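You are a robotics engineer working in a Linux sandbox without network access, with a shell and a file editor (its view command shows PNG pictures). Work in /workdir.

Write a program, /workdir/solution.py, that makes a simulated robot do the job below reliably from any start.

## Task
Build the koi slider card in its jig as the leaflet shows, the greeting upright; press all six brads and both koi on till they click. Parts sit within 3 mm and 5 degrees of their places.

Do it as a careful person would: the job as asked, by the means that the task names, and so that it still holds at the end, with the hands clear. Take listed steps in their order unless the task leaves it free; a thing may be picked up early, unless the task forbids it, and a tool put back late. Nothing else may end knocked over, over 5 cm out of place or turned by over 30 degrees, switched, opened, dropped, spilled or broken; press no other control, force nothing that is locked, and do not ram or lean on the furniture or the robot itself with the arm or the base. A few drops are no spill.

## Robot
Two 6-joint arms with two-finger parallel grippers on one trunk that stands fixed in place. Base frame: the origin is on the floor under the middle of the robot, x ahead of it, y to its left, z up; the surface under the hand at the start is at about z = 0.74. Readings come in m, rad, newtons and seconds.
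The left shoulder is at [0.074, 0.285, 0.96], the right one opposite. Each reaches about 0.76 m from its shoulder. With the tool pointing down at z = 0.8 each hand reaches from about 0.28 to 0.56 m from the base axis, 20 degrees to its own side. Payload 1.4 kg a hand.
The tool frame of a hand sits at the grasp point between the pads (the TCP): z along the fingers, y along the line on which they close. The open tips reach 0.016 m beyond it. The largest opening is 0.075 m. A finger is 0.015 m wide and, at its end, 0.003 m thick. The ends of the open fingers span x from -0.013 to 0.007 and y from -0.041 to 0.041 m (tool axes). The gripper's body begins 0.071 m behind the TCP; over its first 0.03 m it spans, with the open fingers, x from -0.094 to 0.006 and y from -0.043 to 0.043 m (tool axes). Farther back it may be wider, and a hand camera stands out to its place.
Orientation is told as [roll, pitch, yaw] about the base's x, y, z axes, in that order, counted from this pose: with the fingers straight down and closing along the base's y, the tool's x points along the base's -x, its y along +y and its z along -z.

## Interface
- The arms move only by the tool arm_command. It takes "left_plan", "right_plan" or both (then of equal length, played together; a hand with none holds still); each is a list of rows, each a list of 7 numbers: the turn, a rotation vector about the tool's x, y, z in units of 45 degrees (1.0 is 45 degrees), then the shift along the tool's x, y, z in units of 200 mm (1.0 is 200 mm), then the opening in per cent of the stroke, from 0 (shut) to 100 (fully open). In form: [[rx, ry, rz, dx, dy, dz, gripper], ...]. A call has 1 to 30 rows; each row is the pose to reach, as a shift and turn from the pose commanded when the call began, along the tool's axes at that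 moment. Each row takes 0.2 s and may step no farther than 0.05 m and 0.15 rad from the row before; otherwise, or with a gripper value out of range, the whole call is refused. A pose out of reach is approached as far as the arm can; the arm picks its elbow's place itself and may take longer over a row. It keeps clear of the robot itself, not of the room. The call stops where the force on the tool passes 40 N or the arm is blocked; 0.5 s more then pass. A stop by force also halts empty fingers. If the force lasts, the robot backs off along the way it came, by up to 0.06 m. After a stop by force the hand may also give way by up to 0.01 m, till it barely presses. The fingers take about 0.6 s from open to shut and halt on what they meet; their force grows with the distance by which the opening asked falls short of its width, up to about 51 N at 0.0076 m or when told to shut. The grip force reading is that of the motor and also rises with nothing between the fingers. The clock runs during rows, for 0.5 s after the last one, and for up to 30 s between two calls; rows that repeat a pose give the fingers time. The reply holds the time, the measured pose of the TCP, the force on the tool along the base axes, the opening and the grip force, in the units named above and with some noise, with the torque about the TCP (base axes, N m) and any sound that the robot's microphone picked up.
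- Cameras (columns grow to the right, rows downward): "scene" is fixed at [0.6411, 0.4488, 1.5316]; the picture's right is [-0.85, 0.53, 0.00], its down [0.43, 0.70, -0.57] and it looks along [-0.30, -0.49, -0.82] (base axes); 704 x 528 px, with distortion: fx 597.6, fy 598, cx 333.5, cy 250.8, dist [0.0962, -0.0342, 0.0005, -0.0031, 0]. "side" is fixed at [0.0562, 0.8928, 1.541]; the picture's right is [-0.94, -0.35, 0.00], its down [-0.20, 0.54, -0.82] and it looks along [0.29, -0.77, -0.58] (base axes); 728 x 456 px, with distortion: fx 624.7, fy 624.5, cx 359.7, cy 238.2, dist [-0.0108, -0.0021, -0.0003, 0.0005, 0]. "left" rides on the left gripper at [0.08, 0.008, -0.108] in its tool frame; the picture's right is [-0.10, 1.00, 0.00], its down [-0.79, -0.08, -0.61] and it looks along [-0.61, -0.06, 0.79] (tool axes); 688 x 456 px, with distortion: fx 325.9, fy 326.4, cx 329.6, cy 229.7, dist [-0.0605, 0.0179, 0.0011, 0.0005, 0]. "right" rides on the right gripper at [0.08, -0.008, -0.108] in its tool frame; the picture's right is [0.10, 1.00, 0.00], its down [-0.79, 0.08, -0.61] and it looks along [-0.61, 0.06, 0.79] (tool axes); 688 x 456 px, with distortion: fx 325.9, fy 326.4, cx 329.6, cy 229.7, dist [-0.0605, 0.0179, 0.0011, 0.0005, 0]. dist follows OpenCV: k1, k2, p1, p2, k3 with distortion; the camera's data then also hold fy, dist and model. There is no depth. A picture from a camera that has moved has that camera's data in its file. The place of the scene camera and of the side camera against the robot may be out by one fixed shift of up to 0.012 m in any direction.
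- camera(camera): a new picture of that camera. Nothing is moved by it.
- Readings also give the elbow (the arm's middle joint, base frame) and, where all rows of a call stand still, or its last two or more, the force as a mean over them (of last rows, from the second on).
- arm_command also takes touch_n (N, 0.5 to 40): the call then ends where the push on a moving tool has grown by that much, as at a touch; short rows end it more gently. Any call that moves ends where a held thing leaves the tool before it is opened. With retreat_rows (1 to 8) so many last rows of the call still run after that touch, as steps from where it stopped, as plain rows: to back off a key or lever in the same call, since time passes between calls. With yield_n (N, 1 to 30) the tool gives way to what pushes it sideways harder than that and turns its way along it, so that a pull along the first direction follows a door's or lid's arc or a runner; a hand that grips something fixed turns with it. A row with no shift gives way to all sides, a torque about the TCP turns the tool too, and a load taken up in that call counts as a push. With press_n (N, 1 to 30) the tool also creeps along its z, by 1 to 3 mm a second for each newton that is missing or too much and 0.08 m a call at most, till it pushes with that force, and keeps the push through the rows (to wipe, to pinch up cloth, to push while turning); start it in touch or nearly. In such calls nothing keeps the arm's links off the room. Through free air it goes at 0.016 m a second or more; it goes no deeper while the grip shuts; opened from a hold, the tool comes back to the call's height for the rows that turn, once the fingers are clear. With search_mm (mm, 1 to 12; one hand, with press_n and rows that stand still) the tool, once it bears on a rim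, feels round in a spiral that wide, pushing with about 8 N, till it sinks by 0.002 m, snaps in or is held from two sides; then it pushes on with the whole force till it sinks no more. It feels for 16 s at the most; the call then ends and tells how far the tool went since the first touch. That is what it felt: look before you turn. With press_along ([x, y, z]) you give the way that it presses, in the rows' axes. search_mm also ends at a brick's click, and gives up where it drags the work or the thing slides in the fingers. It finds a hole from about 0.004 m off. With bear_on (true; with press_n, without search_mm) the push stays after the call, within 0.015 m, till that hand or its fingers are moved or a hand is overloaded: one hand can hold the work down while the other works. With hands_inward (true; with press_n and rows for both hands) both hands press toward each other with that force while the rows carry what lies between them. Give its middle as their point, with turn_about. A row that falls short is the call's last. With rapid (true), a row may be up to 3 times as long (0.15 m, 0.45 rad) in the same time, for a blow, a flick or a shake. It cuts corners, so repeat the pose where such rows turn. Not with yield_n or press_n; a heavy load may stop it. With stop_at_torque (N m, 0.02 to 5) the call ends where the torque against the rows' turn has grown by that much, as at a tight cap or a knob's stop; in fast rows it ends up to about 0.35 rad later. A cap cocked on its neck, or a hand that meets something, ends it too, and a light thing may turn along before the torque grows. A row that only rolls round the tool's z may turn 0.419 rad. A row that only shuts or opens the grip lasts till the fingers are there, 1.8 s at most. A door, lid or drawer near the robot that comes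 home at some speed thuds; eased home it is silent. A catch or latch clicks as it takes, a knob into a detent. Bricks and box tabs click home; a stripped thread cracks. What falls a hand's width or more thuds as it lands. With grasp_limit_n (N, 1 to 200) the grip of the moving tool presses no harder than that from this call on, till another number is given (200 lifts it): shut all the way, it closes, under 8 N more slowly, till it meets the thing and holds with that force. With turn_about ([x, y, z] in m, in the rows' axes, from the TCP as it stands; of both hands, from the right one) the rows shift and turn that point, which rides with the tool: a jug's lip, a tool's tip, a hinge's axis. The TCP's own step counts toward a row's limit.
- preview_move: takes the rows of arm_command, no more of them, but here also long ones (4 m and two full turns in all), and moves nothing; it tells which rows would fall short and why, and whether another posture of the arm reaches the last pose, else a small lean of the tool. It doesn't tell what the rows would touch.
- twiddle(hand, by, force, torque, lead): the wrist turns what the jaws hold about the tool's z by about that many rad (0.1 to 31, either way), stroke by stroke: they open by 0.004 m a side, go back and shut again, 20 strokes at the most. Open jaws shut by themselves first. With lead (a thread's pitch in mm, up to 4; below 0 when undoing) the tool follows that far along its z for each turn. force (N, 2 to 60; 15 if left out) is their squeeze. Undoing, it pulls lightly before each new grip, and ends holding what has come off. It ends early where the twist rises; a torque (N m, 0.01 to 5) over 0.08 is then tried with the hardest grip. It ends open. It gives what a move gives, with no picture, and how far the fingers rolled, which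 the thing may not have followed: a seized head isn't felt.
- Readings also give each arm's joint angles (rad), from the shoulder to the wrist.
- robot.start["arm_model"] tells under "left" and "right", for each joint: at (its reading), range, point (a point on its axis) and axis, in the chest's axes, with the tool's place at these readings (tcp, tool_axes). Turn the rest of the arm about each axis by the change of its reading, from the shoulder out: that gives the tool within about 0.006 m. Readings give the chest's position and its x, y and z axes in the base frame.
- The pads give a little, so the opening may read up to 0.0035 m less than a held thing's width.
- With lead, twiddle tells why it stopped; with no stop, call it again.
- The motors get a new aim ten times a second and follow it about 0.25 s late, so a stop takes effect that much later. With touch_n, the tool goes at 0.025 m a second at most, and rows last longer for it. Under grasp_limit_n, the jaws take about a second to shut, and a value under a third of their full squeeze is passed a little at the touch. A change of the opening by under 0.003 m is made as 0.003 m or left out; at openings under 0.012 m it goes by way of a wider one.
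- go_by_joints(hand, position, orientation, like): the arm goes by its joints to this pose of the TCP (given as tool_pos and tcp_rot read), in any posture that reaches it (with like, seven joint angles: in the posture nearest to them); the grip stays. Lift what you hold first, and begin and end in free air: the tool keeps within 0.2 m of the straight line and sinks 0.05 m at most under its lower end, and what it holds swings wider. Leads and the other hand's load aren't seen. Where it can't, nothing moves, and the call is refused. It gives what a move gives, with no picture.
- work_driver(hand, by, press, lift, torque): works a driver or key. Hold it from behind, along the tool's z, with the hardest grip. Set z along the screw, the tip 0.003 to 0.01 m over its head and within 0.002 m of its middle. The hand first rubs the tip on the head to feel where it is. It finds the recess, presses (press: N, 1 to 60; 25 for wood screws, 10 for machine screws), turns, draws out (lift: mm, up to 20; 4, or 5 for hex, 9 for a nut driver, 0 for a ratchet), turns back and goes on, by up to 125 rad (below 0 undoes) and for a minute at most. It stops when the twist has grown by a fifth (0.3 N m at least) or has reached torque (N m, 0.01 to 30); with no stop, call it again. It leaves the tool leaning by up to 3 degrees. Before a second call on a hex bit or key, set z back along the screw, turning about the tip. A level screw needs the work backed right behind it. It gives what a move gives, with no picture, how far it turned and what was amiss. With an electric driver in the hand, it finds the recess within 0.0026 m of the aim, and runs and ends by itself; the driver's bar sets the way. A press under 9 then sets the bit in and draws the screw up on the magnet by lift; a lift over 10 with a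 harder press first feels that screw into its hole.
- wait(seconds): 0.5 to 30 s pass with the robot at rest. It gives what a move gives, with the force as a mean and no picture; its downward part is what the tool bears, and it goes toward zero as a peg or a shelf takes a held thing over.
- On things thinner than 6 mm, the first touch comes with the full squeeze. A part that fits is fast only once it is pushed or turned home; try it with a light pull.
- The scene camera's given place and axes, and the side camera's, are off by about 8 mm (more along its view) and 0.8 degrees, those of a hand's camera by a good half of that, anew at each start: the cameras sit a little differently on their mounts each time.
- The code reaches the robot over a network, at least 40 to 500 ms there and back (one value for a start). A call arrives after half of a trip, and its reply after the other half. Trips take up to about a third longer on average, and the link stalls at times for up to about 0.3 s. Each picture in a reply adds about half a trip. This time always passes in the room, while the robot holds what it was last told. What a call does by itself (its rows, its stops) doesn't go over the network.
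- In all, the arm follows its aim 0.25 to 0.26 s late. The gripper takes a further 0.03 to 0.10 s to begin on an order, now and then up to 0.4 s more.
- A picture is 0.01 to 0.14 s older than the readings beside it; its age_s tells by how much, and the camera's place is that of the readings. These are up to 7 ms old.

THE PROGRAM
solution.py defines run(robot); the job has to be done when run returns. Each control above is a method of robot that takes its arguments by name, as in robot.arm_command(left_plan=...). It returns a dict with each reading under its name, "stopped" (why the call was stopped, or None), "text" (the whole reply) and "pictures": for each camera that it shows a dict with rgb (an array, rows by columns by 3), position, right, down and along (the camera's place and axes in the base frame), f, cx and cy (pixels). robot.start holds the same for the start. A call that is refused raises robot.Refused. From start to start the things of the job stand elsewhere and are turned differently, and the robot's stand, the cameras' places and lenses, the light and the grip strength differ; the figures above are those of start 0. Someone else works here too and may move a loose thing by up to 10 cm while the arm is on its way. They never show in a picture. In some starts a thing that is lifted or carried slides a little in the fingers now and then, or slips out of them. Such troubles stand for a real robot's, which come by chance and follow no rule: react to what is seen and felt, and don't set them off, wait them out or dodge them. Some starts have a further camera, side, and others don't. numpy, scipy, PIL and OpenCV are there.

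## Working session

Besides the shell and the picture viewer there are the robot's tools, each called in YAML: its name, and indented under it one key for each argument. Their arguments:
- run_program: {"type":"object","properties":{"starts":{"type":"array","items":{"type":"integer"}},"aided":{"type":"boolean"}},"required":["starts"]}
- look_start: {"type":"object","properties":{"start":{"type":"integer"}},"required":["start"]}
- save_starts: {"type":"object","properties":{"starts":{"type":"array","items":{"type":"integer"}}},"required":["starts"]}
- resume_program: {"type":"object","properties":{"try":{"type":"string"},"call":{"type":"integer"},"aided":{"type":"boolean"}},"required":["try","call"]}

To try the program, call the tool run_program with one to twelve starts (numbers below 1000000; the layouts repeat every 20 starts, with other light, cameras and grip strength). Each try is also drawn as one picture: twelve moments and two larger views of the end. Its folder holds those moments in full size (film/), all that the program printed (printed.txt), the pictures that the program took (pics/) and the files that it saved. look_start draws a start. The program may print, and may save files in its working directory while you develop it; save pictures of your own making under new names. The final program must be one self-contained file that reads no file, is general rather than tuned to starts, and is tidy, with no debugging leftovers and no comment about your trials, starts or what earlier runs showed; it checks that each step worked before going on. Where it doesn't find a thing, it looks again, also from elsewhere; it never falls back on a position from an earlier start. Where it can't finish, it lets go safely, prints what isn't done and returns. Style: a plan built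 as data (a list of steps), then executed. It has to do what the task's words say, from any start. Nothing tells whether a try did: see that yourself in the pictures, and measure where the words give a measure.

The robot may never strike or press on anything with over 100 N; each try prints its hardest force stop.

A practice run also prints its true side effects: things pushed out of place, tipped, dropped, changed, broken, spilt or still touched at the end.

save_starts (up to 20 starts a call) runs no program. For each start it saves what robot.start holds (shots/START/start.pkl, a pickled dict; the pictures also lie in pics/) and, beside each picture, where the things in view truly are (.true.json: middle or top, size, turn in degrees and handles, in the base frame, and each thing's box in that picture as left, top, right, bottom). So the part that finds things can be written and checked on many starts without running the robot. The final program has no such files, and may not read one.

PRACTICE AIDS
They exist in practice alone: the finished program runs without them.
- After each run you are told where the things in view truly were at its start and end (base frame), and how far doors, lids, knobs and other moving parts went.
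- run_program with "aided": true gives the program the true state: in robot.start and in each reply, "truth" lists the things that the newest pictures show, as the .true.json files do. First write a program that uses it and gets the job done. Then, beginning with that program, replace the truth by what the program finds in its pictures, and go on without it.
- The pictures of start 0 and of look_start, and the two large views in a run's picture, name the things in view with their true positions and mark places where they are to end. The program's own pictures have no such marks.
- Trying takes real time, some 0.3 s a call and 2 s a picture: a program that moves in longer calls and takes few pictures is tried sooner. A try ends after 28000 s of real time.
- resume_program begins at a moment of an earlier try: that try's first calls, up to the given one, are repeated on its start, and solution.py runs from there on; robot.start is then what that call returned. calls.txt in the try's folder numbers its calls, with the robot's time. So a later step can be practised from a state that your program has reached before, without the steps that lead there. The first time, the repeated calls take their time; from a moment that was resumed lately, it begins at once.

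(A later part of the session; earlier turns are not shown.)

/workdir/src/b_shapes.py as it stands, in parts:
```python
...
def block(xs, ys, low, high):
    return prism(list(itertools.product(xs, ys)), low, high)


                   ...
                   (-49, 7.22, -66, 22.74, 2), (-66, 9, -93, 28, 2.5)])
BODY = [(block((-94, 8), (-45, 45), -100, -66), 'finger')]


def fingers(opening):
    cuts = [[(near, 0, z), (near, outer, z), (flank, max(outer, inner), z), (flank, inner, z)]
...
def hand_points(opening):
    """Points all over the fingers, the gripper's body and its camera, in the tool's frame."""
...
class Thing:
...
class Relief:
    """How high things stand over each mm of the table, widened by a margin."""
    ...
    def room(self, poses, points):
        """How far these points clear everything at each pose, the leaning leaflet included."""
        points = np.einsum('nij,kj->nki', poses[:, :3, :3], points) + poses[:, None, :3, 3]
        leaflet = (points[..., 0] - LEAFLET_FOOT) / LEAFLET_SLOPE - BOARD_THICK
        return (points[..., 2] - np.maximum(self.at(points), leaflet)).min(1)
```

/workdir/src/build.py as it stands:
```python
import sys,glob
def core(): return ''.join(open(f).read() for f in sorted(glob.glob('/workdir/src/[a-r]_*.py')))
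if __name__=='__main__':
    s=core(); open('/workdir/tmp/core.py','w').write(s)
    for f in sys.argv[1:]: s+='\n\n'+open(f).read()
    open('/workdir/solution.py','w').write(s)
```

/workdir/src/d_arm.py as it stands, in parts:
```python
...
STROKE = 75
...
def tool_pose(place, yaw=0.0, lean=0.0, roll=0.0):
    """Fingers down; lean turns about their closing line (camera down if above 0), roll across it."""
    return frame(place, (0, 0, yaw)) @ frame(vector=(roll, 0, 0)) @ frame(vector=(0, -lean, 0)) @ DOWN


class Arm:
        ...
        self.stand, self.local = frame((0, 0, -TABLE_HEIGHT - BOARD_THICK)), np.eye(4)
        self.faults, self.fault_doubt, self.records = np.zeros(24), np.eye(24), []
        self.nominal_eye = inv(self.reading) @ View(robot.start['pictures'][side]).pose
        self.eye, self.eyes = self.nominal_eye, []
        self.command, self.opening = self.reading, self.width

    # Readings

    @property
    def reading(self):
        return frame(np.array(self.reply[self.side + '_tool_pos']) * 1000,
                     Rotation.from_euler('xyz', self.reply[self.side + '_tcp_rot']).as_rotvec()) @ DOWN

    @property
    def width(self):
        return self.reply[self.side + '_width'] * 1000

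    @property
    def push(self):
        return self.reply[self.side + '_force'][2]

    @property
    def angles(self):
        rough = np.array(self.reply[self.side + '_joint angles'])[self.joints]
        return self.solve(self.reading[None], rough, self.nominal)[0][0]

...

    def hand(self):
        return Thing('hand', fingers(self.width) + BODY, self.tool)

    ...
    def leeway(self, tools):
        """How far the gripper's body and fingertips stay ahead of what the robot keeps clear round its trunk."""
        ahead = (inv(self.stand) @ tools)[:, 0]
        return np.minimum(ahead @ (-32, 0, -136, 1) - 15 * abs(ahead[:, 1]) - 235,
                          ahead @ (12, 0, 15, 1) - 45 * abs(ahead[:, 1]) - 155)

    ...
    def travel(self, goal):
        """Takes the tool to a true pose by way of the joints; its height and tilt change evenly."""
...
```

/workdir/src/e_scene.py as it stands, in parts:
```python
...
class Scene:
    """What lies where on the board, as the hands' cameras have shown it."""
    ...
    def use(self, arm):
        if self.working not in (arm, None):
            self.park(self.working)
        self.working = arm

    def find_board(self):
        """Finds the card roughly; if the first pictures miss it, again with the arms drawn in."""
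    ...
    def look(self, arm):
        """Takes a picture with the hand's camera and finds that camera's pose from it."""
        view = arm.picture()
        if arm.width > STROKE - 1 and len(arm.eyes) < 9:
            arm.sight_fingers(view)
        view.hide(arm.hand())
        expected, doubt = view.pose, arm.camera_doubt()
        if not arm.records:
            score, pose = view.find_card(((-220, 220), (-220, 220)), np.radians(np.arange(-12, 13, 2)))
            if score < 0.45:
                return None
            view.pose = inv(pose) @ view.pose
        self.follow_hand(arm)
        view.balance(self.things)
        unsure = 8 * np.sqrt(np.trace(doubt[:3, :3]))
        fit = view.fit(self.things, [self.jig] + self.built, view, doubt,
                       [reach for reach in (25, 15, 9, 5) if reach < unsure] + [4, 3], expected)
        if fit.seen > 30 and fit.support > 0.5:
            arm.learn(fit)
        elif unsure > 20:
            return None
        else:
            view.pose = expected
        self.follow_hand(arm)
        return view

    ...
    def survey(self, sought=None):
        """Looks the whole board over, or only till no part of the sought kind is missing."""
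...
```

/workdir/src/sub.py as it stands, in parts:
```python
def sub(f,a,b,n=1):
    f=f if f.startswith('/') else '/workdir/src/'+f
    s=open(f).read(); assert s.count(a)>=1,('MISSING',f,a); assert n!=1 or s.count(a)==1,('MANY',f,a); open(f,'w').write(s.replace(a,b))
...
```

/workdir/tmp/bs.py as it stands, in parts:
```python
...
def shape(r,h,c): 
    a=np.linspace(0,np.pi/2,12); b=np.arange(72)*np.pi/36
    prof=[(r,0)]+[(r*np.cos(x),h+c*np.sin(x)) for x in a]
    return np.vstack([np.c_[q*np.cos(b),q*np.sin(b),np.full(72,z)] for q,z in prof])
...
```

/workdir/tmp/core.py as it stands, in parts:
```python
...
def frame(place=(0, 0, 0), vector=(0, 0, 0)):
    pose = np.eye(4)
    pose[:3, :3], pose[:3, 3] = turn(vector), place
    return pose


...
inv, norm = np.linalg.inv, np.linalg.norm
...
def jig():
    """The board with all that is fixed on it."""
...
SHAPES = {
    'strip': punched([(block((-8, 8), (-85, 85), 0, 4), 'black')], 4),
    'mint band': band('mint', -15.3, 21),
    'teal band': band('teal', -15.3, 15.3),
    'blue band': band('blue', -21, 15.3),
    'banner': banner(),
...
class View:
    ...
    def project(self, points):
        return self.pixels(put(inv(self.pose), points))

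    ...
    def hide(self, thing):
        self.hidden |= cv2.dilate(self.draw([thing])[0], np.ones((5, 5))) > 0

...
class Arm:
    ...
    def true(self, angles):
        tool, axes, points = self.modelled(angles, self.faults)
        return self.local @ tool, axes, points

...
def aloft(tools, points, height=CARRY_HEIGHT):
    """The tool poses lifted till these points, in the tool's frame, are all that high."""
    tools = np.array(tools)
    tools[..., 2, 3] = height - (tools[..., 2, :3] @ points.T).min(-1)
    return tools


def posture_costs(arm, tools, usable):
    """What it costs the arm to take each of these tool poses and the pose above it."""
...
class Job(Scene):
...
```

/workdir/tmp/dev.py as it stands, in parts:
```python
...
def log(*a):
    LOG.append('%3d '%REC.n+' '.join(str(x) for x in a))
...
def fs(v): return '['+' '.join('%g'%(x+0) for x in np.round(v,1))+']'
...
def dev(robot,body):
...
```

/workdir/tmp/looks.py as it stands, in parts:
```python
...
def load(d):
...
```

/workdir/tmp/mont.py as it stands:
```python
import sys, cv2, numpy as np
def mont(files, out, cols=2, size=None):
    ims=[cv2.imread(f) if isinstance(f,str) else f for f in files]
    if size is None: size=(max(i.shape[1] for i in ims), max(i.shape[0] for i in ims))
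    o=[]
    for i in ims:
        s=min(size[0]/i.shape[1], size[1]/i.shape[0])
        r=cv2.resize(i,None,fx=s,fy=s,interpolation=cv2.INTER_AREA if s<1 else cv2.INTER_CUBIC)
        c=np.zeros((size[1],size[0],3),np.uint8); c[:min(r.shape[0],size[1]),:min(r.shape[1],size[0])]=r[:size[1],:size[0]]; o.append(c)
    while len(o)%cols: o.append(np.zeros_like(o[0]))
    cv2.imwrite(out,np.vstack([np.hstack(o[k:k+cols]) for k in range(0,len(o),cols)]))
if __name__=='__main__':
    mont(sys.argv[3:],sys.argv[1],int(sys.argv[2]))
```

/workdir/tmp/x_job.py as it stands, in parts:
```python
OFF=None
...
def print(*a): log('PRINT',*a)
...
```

View /workdir/runs/026_start2/film.png

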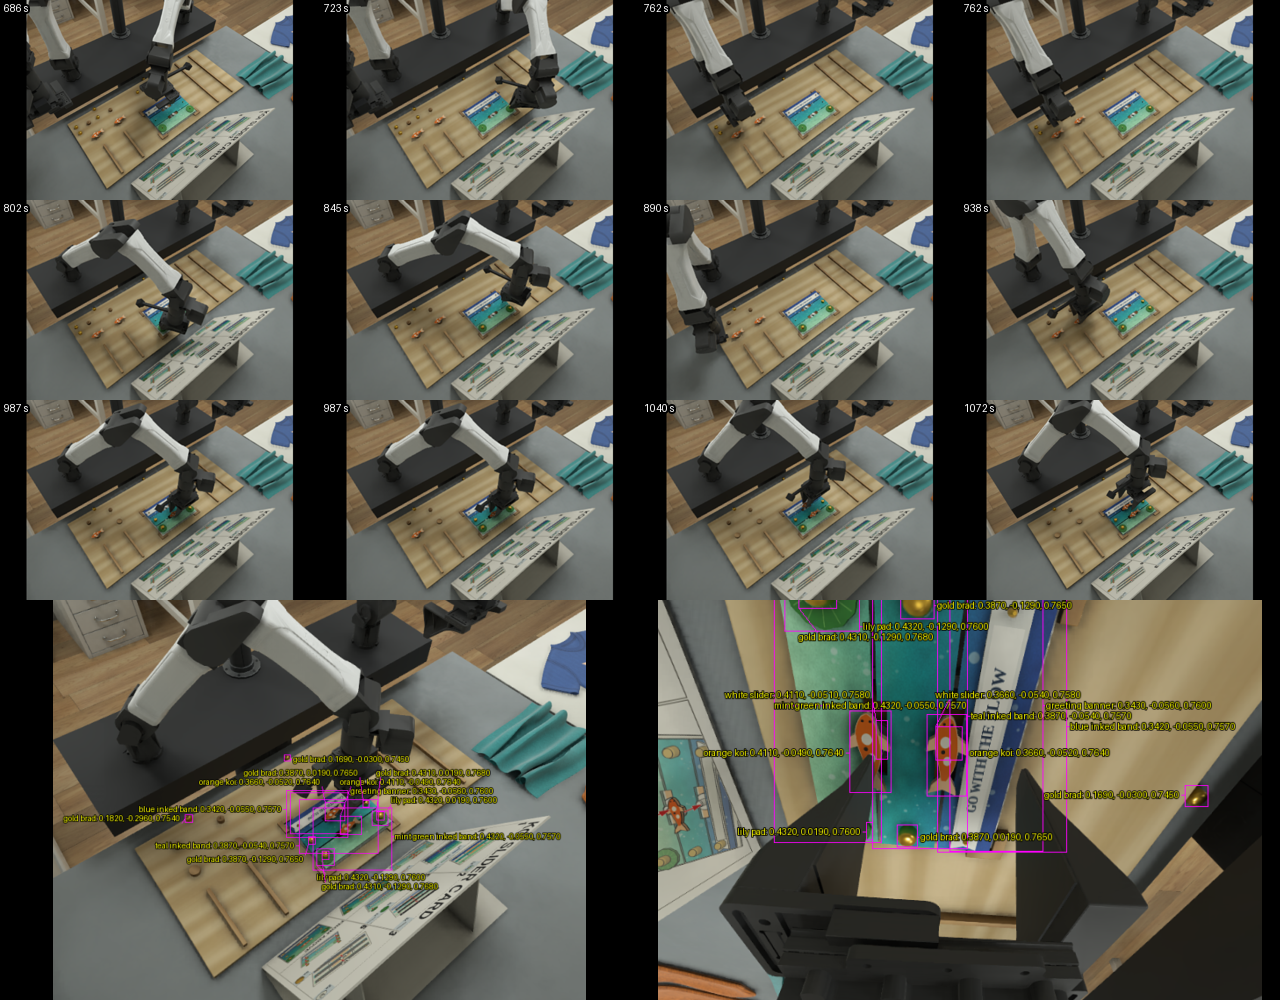

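```bash
cd /workdir/tmp; cat plantest.py; python3 - <<'E'
import json,glob,numpy as np
for s in range(20):
    B=[]
    for f in glob.glob(f'/workdir/shots/{s}/pics/*.true.json'):
        d=json.load(open(f)); d=d if isinstance(d,list) else d.get('things',d)
        for t in d:
            if 'banner' in t['name']: off=np.array(t['centre'])*1000-(-160,245,11.5)
            if ('brad' in t['name'] or 'slider' in t['name']) and not any(np.allclose(t['centre'],b['centre'],atol=.003) for b in B): B.append(t)
    print(s,off[:2].round(),' '.join('%s(%d,%d,%d%s)'%(t['name'].split()[1][0],*(np.array(t['centre'])*1000-off),' t%d'%t['tilt'] if t.get('tilt',0)>3 else '') for t in B))
E
```

```text
import sys,pickle,json,glob,time
from core import *
import core
OFFS={0:(0,0),1:(0,150),2:(-100,0),3:(100,0),4:(50,50),5:(0,50),6:(100,150),7:(0,50),8:(50,50),9:(50,200),10:(50,150),11:(50,0),12:(0,100),13:(0,200),14:(-50,0),15:(-50,0),16:(50,100),17:(0,200),18:(-50,0),19:(0,150)}
def truth(k):
    T={}
    for f in glob.glob(f'../shots/{k}/pics/*.true.json'):
        for t in json.load(open(f))['things']: T[(t['name'],tuple(t['centre']))]=t
    return list(T.values())
def make(k):
    class R: pass
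    r=R(); r.start=pickle.load(open(f'../shots/{k}/start.pkl','rb')); S=Job(r)
    c=np.array([487+OFFS[k][0],-55+OFFS[k][1],749.])
    for a in S.arms: a.stand=frame(-c)
    def add(n,x,y,z): S.loose.append(Thing(n,SHAPES[n],frame((x,y,z))))
    for x in (-24,24,72): add('strip',x,-245,10)
    for n,x in (('banner',-160),('teal band',-90),('mint band',-15),('blue band',60)): add(n,x,245,10)
    for y in (-190,-290): add('koi',-90,y,8); add('lily pad',-160,y,10)
    for t in truth(k):
        for n in ('slider','brad'):
            if n in t['name']: p=np.array(t['centre'])*1000-c; add(n,p[0],p[1],0 if p[2]>2 else -9)
    return S
def desc(m):
    h=np.degrees(Rotation.from_matrix((m.hold@DOWN)[:3,:3]).as_euler('xyz')); q,_=m.arm.postures([m.part.pose@frame(vector=(0,0,m.spin))@m.hold,m.seat@m.hold],0)
    return '%s%s y%.0f l%.0f r%.0f e%.0f/%.0f'%(m.part.kind[:4],m.arm.side[0].upper(),m.hold[1,3],-h[1],h[0],*np.degrees(q[:,2]))
if __name__=='__main__':
  for k in eval(sys.argv[1]):
    S=make(k); out=[]; t=time.time()
    for st in PLAN:
        parts=[p for p in S.loose if p.kind==st.kind]
        if not parts: continue
        m=choose_move(S,parts,[frame(st.seat)])
        if m is None: out.append(st.kind+' NONE'); p=parts[0]
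        else: out.append(desc(m)); p=m.part; S.working=m.arm
        S.loose.remove(p); p.pose=frame(st.seat); S.built.append(p)
    print(k,'%.0fs'%(time.time()-t),' | '.join(out))
0 [487. -55.] s(-104,19,6) s(-105,70,6) b(-97,-119,5) b(111,94,-3) b(-174,-82,5)
1 [487.  95.] s(-50,126,6) s(-114,-5,6) b(-199,238,5) b(-106,-78,5) b(92,86,5)
2 [387. -55.] s(-117,72,6) s(-117,-40,6) b(-218,25,-3) b(-205,-241,5) b(-166,-46,5)
3 [587. -55.] s(-117,40,6) s(-117,-40,6) b(-221,-105,-3) b(98,110,5) b(-208,43,5)
4 [537.  -5.] s(-120,97,6) s(-117,-40,6) b(-196,335,5) b(-62,-136,5) b(73,129,5)
5 [487.  -5.] s(-53,124,6) s(-100,-4,6) b(-136,86,5) b(34,125,5) b(-101,-102,5)
6 [587.  95.] s(-113,123,6) s(-117,-40,6) b(72,122,5) b(-222,281,-3) b(-227,-99,-3 t180)
7 [487.  -5.] s(-111,1,6) s(-116,121,6) b(-227,161,-3 t180) b(-222,-19,-3) b(-219,370,-3)
8 [537.  -5.] s(-117,40,6) s(-102,87,6) b(-165,14,5) b(-197,222,5) b(-206,-99,5)
9 [537. 145.] s(-100,78,6) s(-117,-40,6) b(-219,121,0 t43) b(-158,30,5) b(-207,-216,5)
10 [537.  95.] s(-66,122,6) s(-113,105,6) b(-225,-82,-3) b(-96,-80,5) b(-209,205,5)
11 [537. -55.] s(-117,40,6) s(-114,-70,6) b(-173,86,5) b(-168,-143,5) b(-208,115,5)
12 [487.  45.] s(-96,113,6) s(-116,72,6) b(-192,-60,5) b(-221,-214,-3) b(-205,-108,5)
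13 [487. 145.] s(-117,40,6) s(-112,91,6) b(113,184,-3) b(-176,-110,5) b(-129,-230,5)
14 [437. -55.] s(-101,77,6) s(-117,-40,6) b(-232,58,-3 t180) b(-208,-6,5) b(-107,-124,5)
15 [437. -55.] s(-103,82,6) s(-100,-17,6) b(-131,119,5) b(-137,41,5) b(-226,9,-1 t90)
16 [537.  45.] s(-106,92,6) s(-117,-40,6) b(-155,-37,5) b(-109,-105,5) b(62,-126,5)
17 [487. 145.] s(-110,114,6) s(-107,55,6) b(-222,300,-3) b(113,-11,-3) b(-224,147,-3)
18 [437. -55.] s(-107,99,6) s(-117,-40,6) b(-202,279,5) b(-218,162,0 t32) b(-159,-15,5)
19 [487.  95.] s(-109,59,6) s(-95,106,6) b(-203,146,5) b(-231,-3,-3 t180) b(93,-47,5)
```

```bash
cd /workdir/src; cat > ../tmp/e1.py <<'E'
from sub import *
sub('b_shapes.py',"BODY = [(block((-94, 8), (-45, 45), -100, -66), 'finger')]\n",
"BODY = [(block((-94, 8), (-45, 45), -100, -66), 'finger')]\n# The plate on which both arms stand, in the robot's frame; it overhangs the table.\nLEDGE = [(block((0, 165), (-440, 440), 785, 860), 'finger')]\n")
sub('d_arm.py',"""    def hand(self):
""","""    @property
    def base(self):
        stand = (self.faults * self.FAULTS)[12:18]
        return frame(stand[:3], stand[3:]) @ self.stand

    def ledge(self):
        return Thing('ledge', LEDGE, self.base)

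    def hand(self):
""")
sub('d_arm.py',"ahead = (inv(self.stand) @ tools)[:, 0]","ahead = (inv(self.base) @ tools)[:, 0]")
sub('e_scene.py',"        view.hide(arm.hand())\n","        view.hide(arm.hand())\n        view.hide(arm.ledge())\n")
E
PYTHONPATH=. python3 ../tmp/e1.py
cat > ../tmp/x_tip.py <<'E'
def gather(robot):
    job=Job(robot); job.find_board(); seen={}; L=[]
    ol=Scene.look
    def look(self,arm):
        v=ol(self,arm)
        for t in REC.truth or []:
            if 'brad' in t['name']: seen[tuple(np.round(t['centre'],2))]=t
        if v is not None:
            L.append(dict(n=REC.n,img=v.image.clip(0,255).astype(np.uint8),hidden=np.packbits(v.hidden),pose=v.pose.copy(),focal=v.focal,centre=v.centre,tool=arm.tool,
                    things=[(t.kind,t.pose.copy(),False,False) for t in self.things[1:]],truth=REC.truth,target=TARGET[0]))
        return v
    Scene.look=look; TARGET=[None]
    job.survey()
    targets=[]
    for t in seen.values():
        p=np.array(t['centre'])*1000-OFF; log('TRUE brad',fs(p),{k:v for k,v in t.items() if k not in('name','centre','box')})
        if t.get('tilt',0)>15: targets.append(p)
    for t in job.loose:
        if t.kind=='brad' and all(norm((np.array(s['centre'])*1000-OFF-t.pose[:3,3])[:2])>12 for s in seen.values()): targets.append(t.pose[:3,3]+(0,0,5))
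    for p in targets:
        TARGET[0]=p; opts=[]
        for arm in job.arms:
            T=np.array([aloft(tool_pose(p+(0,0,0),np.radians(y),np.radians(l)),hand_points(STROKE)) for l in (0,-20,20,40) for y in range(0,360,45)])
            c=posture_costs(arm,T,Relief(job.things+[arm.ledge()],3).room(T,hand_points(STROKE))>5)+np.repeat([0,.3,.3,.6],8)
            opts.append((np.sort(c)[:2].sum(),arm,T[np.argsort(c)[:2]],np.sort(c)[:2]))
        _,arm,T,c=min(opts,key=lambda o:o[0]); job.use(arm)
        for t,cc in zip(T,c):
            if np.isfinite(cc):
                try: arm.travel(t); job.look(arm)
                except Trouble as e: log('trouble',e)
    pickle.dump((L,OFF),open('looks.pkl','wb'))
def run(robot): dev(robot,gather)
E
python3 build.py ../tmp/dev.py ../tmp/x_job.py ../tmp/x_tip.py
```

```text
(no output)
```

run_program:
  starts: [3,6,9,14,15,18]
  aided: true

```text
start 3: the program ran to its end; ended at 144 s after 56 calls; force stops 0; side effects: none; picture: runs/027_start3/film.png
truly, at the start (base frame, m): black spacer strip middle [0.659, -0.3, 0.761], turned -90.0 degrees; black spacer strip middle [0.611, -0.3, 0.761], turned -90.0 degrees; black spacer strip middle [0.563, -0.3, 0.761], turned -90.0 degrees; mint green inked band middle [0.572, 0.19, 0.76], turned -90.0 degrees; teal inked band middle [0.497, 0.19, 0.76], turned -90.0 degrees; blue inked band middle [0.647, 0.19, 0.76], turned -90.0 degrees; greeting banner middle [0.427, 0.19, 0.76], turned -90.0 degrees; lily pad middle [0.427, -0.245, 0.76], turned -90.0 degrees; white slider middle [0.47, -0.015, 0.755], turned -90.0 degrees; lily pad middle [0.427, -0.345, 0.76], turned -90.0 degrees; white slider middle [0.47, -0.095, 0.755], turned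 -90.0 degrees; orange koi middle [0.497, -0.242, 0.761], turned -90.0 degrees; orange koi middle [0.497, -0.342, 0.761], turned -90.0 degrees; gold brad middle [0.366, -0.16, 0.745], turned 24.0 degrees; gold brad middle [0.685, 0.055, 0.754], turned 8.0 degrees; gold brad middle [0.379, -0.012, 0.754], turned -100.0 degrees
truly, at the end (base frame, m): black spacer strip middle [0.659, -0.3, 0.761], turned -90.0 degrees; black spacer strip middle [0.611, -0.3, 0.761], turned -90.0 degrees; black spacer strip middle [0.563, -0.3, 0.761], turned -90.0 degrees; mint green inked band middle [0.572, 0.19, 0.76], turned -90.0 degrees; teal inked band middle [0.497, 0.19, 0.76], turned -90.0 degrees; blue inked band middle [0.647, 0.19, 0.76], turned -90.0 degrees; greeting banner middle [0.427, 0.19, 0.76], turned -90.0 degrees; lily pad middle [0.427, -0.245, 0.76], turned -90.0 degrees; white slider middle [0.47, -0.015, 0.755], turned -90.0 degrees; lily pad middle [0.427, -0.345, 0.76], turned -90.0 degrees; white slider middle [0.47, -0.095, 0.755], turned -90.0 degrees; orange koi middle [0.497, -0.242, 0.761], turned -90.0 degrees; orange koi middle [0.497, -0.342, 0.761], turned -90.0 degrees; gold brad middle [0.366, -0.16, 0.745], turned 24.0 degrees; gold brad middle [0.685, 0.055, 0.754], turned 8.0 degrees; gold brad middle [0.379, -0.012, 0.754], turned -100.0 degrees

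start 6: the program ran to its end; ended at 174 s after 61 calls; force stops 0; side effects: none; picture: runs/027_start6/film.png
truly, at the start (base frame, m): black spacer strip middle [0.659, -0.15, 0.761], turned -90.0 degrees; black spacer strip middle [0.611, -0.15, 0.761], turned -90.0 degrees; black spacer strip middle [0.563, -0.15, 0.761], turned -90.0 degrees; mint green inked band middle [0.572, 0.34, 0.76], turned -90.0 degrees; teal inked band middle [0.497, 0.34, 0.76], turned -90.0 degrees; blue inked band middle [0.647, 0.34, 0.76], turned -90.0 degrees; greeting banner middle [0.427, 0.34, 0.76], turned -90.0 degrees; lily pad middle [0.427, -0.095, 0.76], turned -90.0 degrees; white slider middle [0.474, 0.218, 0.755], turned 61.0 degrees; lily pad middle [0.427, -0.195, 0.76], turned -90.0 degrees; white slider middle [0.47, 0.055, 0.755], turned -90.0 degrees; orange koi middle [0.497, -0.092, 0.761], turned -90.0 degrees; orange koi middle [0.497, -0.192, 0.761], turned -90.0 degrees; gold brad middle [0.659, 0.217, 0.754], turned -29.0 degrees; gold brad middle [0.365, 0.376, 0.745], turned 147.0 degrees; gold brad middle [0.36, -0.004, 0.745], turned 1.0 degrees
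truly, at the end (base frame, m): black spacer strip middle [0.659, -0.15, 0.761], turned -90.0 degrees; black spacer strip middle [0.611, -0.15, 0.761], turned -90.0 degrees; black spacer strip middle [0.563, -0.15, 0.761], turned -90.0 degrees; mint green inked band middle [0.572, 0.34, 0.76], turned -90.0 degrees; teal inked band middle [0.497, 0.34, 0.76], turned -90.0 degrees; blue inked band middle [0.647, 0.34, 0.76], turned -90.0 degrees; greeting banner middle [0.427, 0.34, 0.76], turned -90.0 degrees; lily pad middle [0.427, -0.095, 0.76], turned -90.0 degrees; white slider middle [0.474, 0.218, 0.755], turned 61.0 degrees; lily pad middle [0.427, -0.195, 0.76], turned -90.0 degrees; white slider middle [0.47, 0.055, 0.755], turned -90.0 degrees; orange koi middle [0.497, -0.092, 0.761], turned -90.0 degrees; orange koi middle [0.497, -0.192, 0.761], turned -90.0 degrees; gold brad middle [0.659, 0.217, 0.754], turned -29.0 degrees; gold brad middle [0.365, 0.376, 0.745], turned 147.0 degrees; gold brad middle [0.36, -0.004, 0.745], turned 1.0 degrees

start 9: the program ran to its end; ended at 162 s after 62 calls; force stops 0; side effects: none; picture: runs/027_start9/film.png
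truly, at the start (base frame, m): black spacer strip middle [0.609, -0.1, 0.761], turned -90.0 degrees; black spacer strip middle [0.561, -0.1, 0.761], turned -90.0 degrees; black spacer strip middle [0.513, -0.1, 0.761], turned -90.0 degrees; mint green inked band middle [0.522, 0.39, 0.76], turned -90.0 degrees; teal inked band middle [0.447, 0.39, 0.76], turned -90.0 degrees; blue inked band middle [0.597, 0.39, 0.76], turned -90.0 degrees; greeting banner middle [0.377, 0.39, 0.76], turned -90.0 degrees; lily pad middle [0.377, -0.045, 0.76], turned -90.0 degrees; white slider middle [0.437, 0.223, 0.755], turned 17.0 degrees; lily pad middle [0.377, -0.145, 0.76], turned -90.0 degrees; white slider middle [0.42, 0.105, 0.755], turned -90.0 degrees; orange koi middle [0.447, -0.042, 0.761], turned -90.0 degrees; orange koi middle [0.447, -0.142, 0.761], turned -90.0 degrees; gold brad middle [0.318, 0.266, 0.749], turned 120.0 degrees; gold brad middle [0.379, 0.175, 0.754], turned 165.0 degrees; gold brad middle [0.33, -0.071, 0.754], turned -134.0 degrees
truly, at the end (base frame, m): black spacer strip middle [0.609, -0.1, 0.761], turned -90.0 degrees; black spacer strip middle [0.561, -0.1, 0.761], turned -90.0 degrees; black spacer strip middle [0.513, -0.1, 0.761], turned -90.0 degrees; mint green inked band middle [0.522, 0.39, 0.76], turned -90.0 degrees; teal inked band middle [0.447, 0.39, 0.76], turned -90.0 degrees; blue inked band middle [0.597, 0.39, 0.76], turned -90.0 degrees; greeting banner middle [0.377, 0.39, 0.76], turned -90.0 degrees; lily pad middle [0.377, -0.045, 0.76], turned -90.0 degrees; white slider middle [0.437, 0.223, 0.755], turned 17.0 degrees; lily pad middle [0.377, -0.145, 0.76], turned -90.0 degrees; white slider middle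 [0.42, 0.105, 0.755], turned -90.0 degrees; orange koi middle [0.447, -0.042, 0.761], turned -90.0 degrees; orange koi middle [0.447, -0.142, 0.761], turned -90.0 degrees; gold brad middle [0.318, 0.266, 0.749], turned 120.0 degrees; gold brad middle [0.379, 0.175, 0.754], turned 165.0 degrees; gold brad middle [0.33, -0.071, 0.754], turned -134.0 degrees

start 14: the program ran to its end; ended at 154 s after 64 calls; force stops 0; side effects: none; picture: runs/027_start14/film.png
truly, at the start (base frame, m): black spacer strip middle [0.509, -0.3, 0.761], turned -90.0 degrees; black spacer strip middle [0.461, -0.3, 0.761], turned -90.0 degrees; black spacer strip middle [0.413, -0.3, 0.761], turned -90.0 degrees; mint green inked band middle [0.422, 0.19, 0.76], turned -90.0 degrees; teal inked band middle [0.347, 0.19, 0.76], turned -90.0 degrees; blue inked band middle [0.497, 0.19, 0.76], turned -90.0 degrees; greeting banner middle [0.277, 0.19, 0.76], turned -90.0 degrees; lily pad middle [0.277, -0.245, 0.76], turned -90.0 degrees; white slider middle [0.336, 0.022, 0.755], turned -60.0 degrees; lily pad middle [0.277, -0.345, 0.76], turned -90.0 degrees; white slider middle [0.32, -0.095, 0.755], turned -90.0 degrees; orange koi middle [0.347, -0.242, 0.761], turned -90.0 degrees; orange koi middle [0.347, -0.342, 0.761], turned -90.0 degrees; gold brad middle [0.205, 0.003, 0.745], turned 17.0 degrees; gold brad middle [0.229, -0.061, 0.754], turned -74.0 degrees; gold brad middle [0.33, -0.179, 0.754], turned 6.0 degrees
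truly, at the end (base frame, m): black spacer strip middle [0.509, -0.3, 0.761], turned -90.0 degrees; black spacer strip middle [0.461, -0.3, 0.761], turned -90.0 degrees; black spacer strip middle [0.413, -0.3, 0.761], turned -90.0 degrees; mint green inked band middle [0.422, 0.19, 0.76], turned -90.0 degrees; teal inked band middle [0.347, 0.19, 0.76], turned -90.0 degrees; blue inked band middle [0.497, 0.19, 0.76], turned -90.0 degrees; greeting banner middle [0.277, 0.19, 0.76], turned -90.0 degrees; lily pad middle [0.277, -0.245, 0.76], turned -90.0 degrees; white slider middle [0.336, 0.022, 0.755], turned -60.0 degrees; lily pad middle [0.277, -0.345, 0.76], turned -90.0 degrees; white slider middle [0.32, -0.095, 0.755], turned -90.0 degrees; orange koi middle [0.347, -0.242, 0.761], turned -90.0 degrees; orange koi middle [0.347, -0.342, 0.761], turned -90.0 degrees; gold brad middle [0.205, 0.003, 0.745], turned 17.0 degrees; gold brad middle [0.229, -0.061, 0.754], turned -74.0 degrees; gold brad middle [0.33, -0.179, 0.754], turned 6.0 degrees

start 15: the program ran to its end; ended at 180 s after 66 calls; force stops 0; side effects: none; picture: runs/027_start15/film.png
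truly, at the start (base frame, m): black spacer strip middle [0.509, -0.3, 0.761], turned -90.0 degrees; black spacer strip middle [0.461, -0.3, 0.761], turned -90.0 degrees; black spacer strip middle [0.413, -0.3, 0.761], turned -90.0 degrees; mint green inked band middle [0.422, 0.19, 0.76], turned -90.0 degrees; teal inked band middle [0.347, 0.19, 0.76], turned -90.0 degrees; blue inked band middle [0.497, 0.19, 0.76], turned -90.0 degrees; greeting banner middle [0.277, 0.19, 0.76], turned -90.0 degrees; lily pad middle [0.277, -0.245, 0.76], turned -90.0 degrees; white slider middle [0.334, 0.027, 0.755], turned -177.0 degrees; lily pad middle [0.277, -0.345, 0.76], turned -90.0 degrees; white slider middle [0.337, -0.072, 0.755], turned 94.0 degrees; orange koi middle [0.347, -0.242, 0.761], turned -90.0 degrees; orange koi middle [0.347, -0.342, 0.761], turned -90.0 degrees; gold brad middle [0.306, 0.064, 0.754], turned 4.0 degrees; gold brad middle [0.3, -0.014, 0.754], turned 149.0 degrees; gold brad middle [0.211, -0.046, 0.747], turned 91.0 degrees
truly, at the end (base frame, m): black spacer strip middle [0.509, -0.3, 0.761], turned -90.0 degrees; black spacer strip middle [0.461, -0.3, 0.761], turned -90.0 degrees; black spacer strip middle [0.413, -0.3, 0.761], turned -90.0 degrees; mint green inked band middle [0.422, 0.19, 0.76], turned -90.0 degrees; teal inked band middle [0.347, 0.19, 0.76], turned -90.0 degrees; blue inked band middle [0.497, 0.19, 0.76], turned -90.0 degrees; greeting banner middle [0.277, 0.19, 0.76], turned -90.0 degrees; lily pad middle [0.277, -0.245, 0.76], turned -90.0 degrees; white slider middle [0.334, 0.027, 0.755], turned -177.0 degrees; lily pad middle [0.277, -0.345, 0.76], turned -90.0 degrees; white slider middle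 [0.337, -0.072, 0.755], turned 94.0 degrees; orange koi middle [0.347, -0.242, 0.761], turned -90.0 degrees; orange koi middle [0.347, -0.342, 0.761], turned -90.0 degrees; gold brad middle [0.306, 0.064, 0.754], turned 4.0 degrees; gold brad middle [0.3, -0.014, 0.754], turned 149.0 degrees; gold brad middle [0.211, -0.046, 0.747], turned 91.0 degrees

start 18: the program ran to its end; ended at 160 s after 64 calls; force stops 0; side effects: none; picture: runs/027_start18/film.png
truly, at the start (base frame, m): black spacer strip middle [0.509, -0.3, 0.761], turned -90.0 degrees; black spacer strip middle [0.461, -0.3, 0.761], turned -90.0 degrees; black spacer strip middle [0.413, -0.3, 0.761], turned -90.0 degrees; mint green inked band middle [0.422, 0.19, 0.76], turned -90.0 degrees; teal inked band middle [0.347, 0.19, 0.76], turned -90.0 degrees; blue inked band middle [0.497, 0.19, 0.76], turned -90.0 degrees; greeting banner middle [0.277, 0.19, 0.76], turned -90.0 degrees; lily pad middle [0.277, -0.245, 0.76], turned -90.0 degrees; white slider middle [0.33, 0.044, 0.755], turned -132.0 degrees; lily pad middle [0.277, -0.345, 0.76], turned -90.0 degrees; white slider middle [0.32, -0.095, 0.755], turned -90.0 degrees; orange koi middle [0.347, -0.242, 0.761], turned -90.0 degrees; orange koi middle [0.347, -0.342, 0.761], turned -90.0 degrees; gold brad middle [0.235, 0.224, 0.754], turned 127.0 degrees; gold brad middle [0.219, 0.107, 0.748], turned 111.0 degrees; gold brad middle [0.278, -0.07, 0.754], turned 76.0 degrees
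truly, at the end (base frame, m): black spacer strip middle [0.509, -0.3, 0.761], turned -90.0 degrees; black spacer strip middle [0.461, -0.3, 0.761], turned -90.0 degrees; black spacer strip middle [0.413, -0.3, 0.761], turned -90.0 degrees; mint green inked band middle [0.422, 0.19, 0.76], turned -90.0 degrees; teal inked band middle [0.347, 0.19, 0.76], turned -90.0 degrees; blue inked band middle [0.497, 0.19, 0.76], turned -90.0 degrees; greeting banner middle [0.277, 0.19, 0.76], turned -90.0 degrees; lily pad middle [0.277, -0.245, 0.76], turned -90.0 degrees; white slider middle [0.33, 0.044, 0.755], turned -132.0 degrees; lily pad middle [0.277, -0.345, 0.76], turned -90.0 degrees; white slider middle [0.294, -0.025, 0.755], turned -85.0 degrees; orange koi middle [0.347, -0.242, 0.761], turned -90.0 degrees; orange koi middle [0.347, -0.342, 0.761], turned -90.0 degrees; gold brad middle [0.235, 0.224, 0.754], turned 127.0 degrees; gold brad middle [0.219, 0.107, 0.748], turned 111.0 degrees; gold brad middle [0.278, -0.07, 0.754], turned 76.0 degrees
```

```bash
cd /workdir/runs; for s in 3 6 9 14 15 18; do echo == $s; grep -E "known brad|TRUE brad|trouble|Trace" 027_start$s/log.txt | cut -c1-130 | sed 's/ 0 0 0\]/]/'; grep "missing" 027_start$s/log.txt | tail -1; done; cd ../tmp; cat > tipv.py <<'E'
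import pickle,numpy as np,cv2,core
from mont import mont
def load(d):
    LL,OFF=pickle.load(open(f'../runs/{d}/looks.pkl','rb'))
    for L in LL:
        v=object.__new__(core.View); v.image=L['img'].astype(np.float32); v.pose,v.focal,v.centre=L['pose'],L['focal'],L['centre']
        v.hidden=np.unpackbits(L['hidden'])[:v.image[...,0].size].reshape(v.image.shape[:2])>0
        th=[core.Thing('jig',core.jig(),np.eye(4))]+[core.Thing(k,core.SHAPES[k],p) for k,p,h,b in L['things']]
        L['OFF']=OFF; yield L['n'],v,th,L
if __name__=='__main__':
    ims=[]
    for s in (3,6,9,14,15,18):
        for n,v,th,L in load(f'027_start{s}'):
            if L['target'] is not None:
                c=v.project(L['target']).astype(int); im=cv2.copyMakeBorder(L['img'][...,::-1],40,40,40,40,0)[c[1]+5:c[1]+75,c[0]+5:c[0]+75]
                im=cv2.resize(im,(175,175),interpolation=cv2.INTER_CUBIC); cv2.putText(im,'%d:%d %d,%d'%(s,n,*L['target'][:2]),(2,12),0,0.4,(0,255,255),1); ims.append(im)
    mont(ims,'m1.png',8)
E
python3 tipv.py
```

```text
== 3
 44    known brad [-190.2 71.2 0] 54 
 44    known brad [98.3 110.1 0] 61 TRUE-est [-0.3 -0.1 -0.2] y8 t0
 44    known brad [-223.9 -32.4 -9] 62 
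 44    known brad [-208.4 43.2 0] 62 TRUE-est [0.4 -0.2 -0.2] y-100 t0
 44    known brad [-221 -105.1 -9] 59 TRUE-est [0 0.1 -0.2] y24 t0
 44 TRUE brad [-221 -105 -3.5] {'size': [0.014, 0.014, 0.011], 'yaw': 24.0, 'tilt': 0, 'foot_top_z': [0.74, 0.751]}
 44 TRUE brad [98 110 5.5] {'size': [0.014, 0.014, 0.011], 'yaw': 8.0, 'tilt': 0, 'foot_top_z': [0.749, 0.76]}
 44 TRUE brad [-208 43 5.5] {'size': [0.014, 0.014, 0.011], 'yaw': -100.0, 'tilt': 0, 'foot_top_z': [0.749, 0.76]}
 44   update missing ['brad']
== 6
 45    known brad [72.5 122.2 0] 61 TRUE-est [-0.5 -0.2 -0.2] y-29 t0
 45    known brad [-128.3 45.4 0] 42 
 45    known brad [-223.3 281.7 -9] 63 TRUE-est [1.3 -0.7 -0.3] y147 t0
 45    known brad [-143.3 -119 0] 62 
 45    known brad [-227.8 -96.9 -9] 62 TRUE-est [0.8 -2.1 -0.2] y1 t180
 45 TRUE brad [72 122 5.5] {'size': [0.014, 0.014, 0.011], 'yaw': -29.0, 'tilt': 0, 'foot_top_z': [0.749, 0.76]}
 45 TRUE brad [-222 281 -3.5] {'size': [0.014, 0.014, 0.011], 'yaw': 147.0, 'tilt': 0, 'foot_top_z': [0.74, 0.751]}
 45 TRUE brad [-227 -99 -3.5] {'size': [0.014, 0.014, 0.011], 'yaw': 1.0, 'tilt': 180, 'foot_top_z': [0.74, 0.751]}
 45   update missing ['brad']
== 9
 44    known brad [-158.9 31.4 0] 42 TRUE-est [0.9 -1.4 -0.3] y165 t0
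 44    known brad [-218.6 125.6 -9] 59 TRUE-est [-0.4 -4.6 3.8] y120 t43
 44    known brad [-56.8 -136.6 0] 62 
 44    known brad [-221.1 47.1 -9] 62 
 44    known brad [100 -135.6 0] 61 
 44    known brad [-207.1 -215.9 0] 63 TRUE-est [0.1 -0.1 -0.2] y-134 t0
 44 TRUE brad [-219 121 0.5] {'size': [0.014, 0.014, 0.011], 'yaw': 120.0, 'tilt': 43, 'foot_top_z': [0.739, 0.758]}
 44 TRUE brad [-158 30 5.5] {'size': [0.014, 0.014, 0.011], 'yaw': 165.0, 'tilt': 0, 'foot_top_z': [0.749, 0.76]}
 44 TRUE brad [-207 -216 5.5] {'size': [0.014, 0.014, 0.011], 'yaw': -134.0, 'tilt': 0, 'foot_top_z': [0.749, 0.76]}
 44   update missing []
== 14
 44    known brad [-126.6 123.2 0] 61 
 44    known brad [-233 61.1 -9] 62 TRUE-est [1 -3.1 -0.2] y17 t180
 44    known brad [-208.2 -5.9 0] 62 TRUE-est [0.2 -0.1 -0.2] y-74 t0
 44    known brad [-140.1 -146.1 0] 59 
 44    known brad [-107 -123.8 0] 59 TRUE-est [0 -0.2 -0.2] y6 t0
 44    known brad [-209.2 -244.4 0] 61 
 44 TRUE brad [-232 58 -3.5] {'size': [0.014, 0.014, 0.011], 'yaw': 17.0, 'tilt': 180, 'foot_top_z': [0.74, 0.751]}
 44 TRUE brad [-208 -6 5.5] {'size': [0.014, 0.014, 0.011], 'yaw': -74.0, 'tilt': 0, 'foot_top_z': [0.749, 0.76]}
 44 TRUE brad [-107 -124 5.5] {'size': [0.014, 0.014, 0.011], 'yaw': 6.0, 'tilt': 0, 'foot_top_z': [0.749, 0.76]}
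 44   update missing []
== 15
 44    known brad [-131.6 119.9 0] 61 TRUE-est [0.6 -0.9 -0.2] y4 t0
 44    known brad [-137.1 41.4 0] 62 TRUE-est [0.1 -0.4 -0.2] y149 t0
 44    known brad [-206.2 153.6 0] 61 
 44    known brad [-161.3 -59.4 0] 63 
 44    known brad [-204.2 -29.8 0] 62 
 44    known brad [-228 10.5 -9] 43 TRUE-est [2 -1.5 1.8] y91 t90
 44 TRUE brad [-131 119 5.5] {'size': [0.014, 0.014, 0.011], 'yaw': 4.0, 'tilt': 0, 'foot_top_z': [0.749, 0.76]}
 44 TRUE brad [-137 41 5.5] {'size': [0.014, 0.014, 0.011], 'yaw': 149.0, 'tilt': 0, 'foot_top_z': [0.749, 0.76]}
 44 TRUE brad [-226 9 -1.5] {'size': [0.014, 0.014, 0.011], 'yaw': 91.0, 'tilt': 90, 'foot_top_z': [0.738, 0.755]}
 44   update missing ['banner']
== 18
 44    known brad [-152.8 111.1 0] 61 
 44    known brad [10.3 -116.3 0] 63 
 44    known brad [-159 -15.1 0] 62 TRUE-est [0 0.1 -0.3] y76 t0
 44    known brad [-202.7 279.6 0] 62 TRUE-est [0.7 -0.6 -0.2] y127 t0
 44    known brad [-209.3 103.5 0] 62 
 44 TRUE brad [-202 279 5.5] {'size': [0.014, 0.014, 0.011], 'yaw': 127.0, 'tilt': 0, 'foot_top_z': [0.749, 0.76]}
 44 TRUE brad [-218 162 -0.5] {'size': [0.014, 0.014, 0.011], 'yaw': 111.0, 'tilt': 32, 'foot_top_z': [0.739, 0.758]}
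 44 TRUE brad [-159 -15 5.5] {'size': [0.014, 0.014, 0.011], 'yaw': 76.0, 'tilt': 0, 'foot_top_z': [0.749, 0.76]}
 44   update missing ['brad']
```

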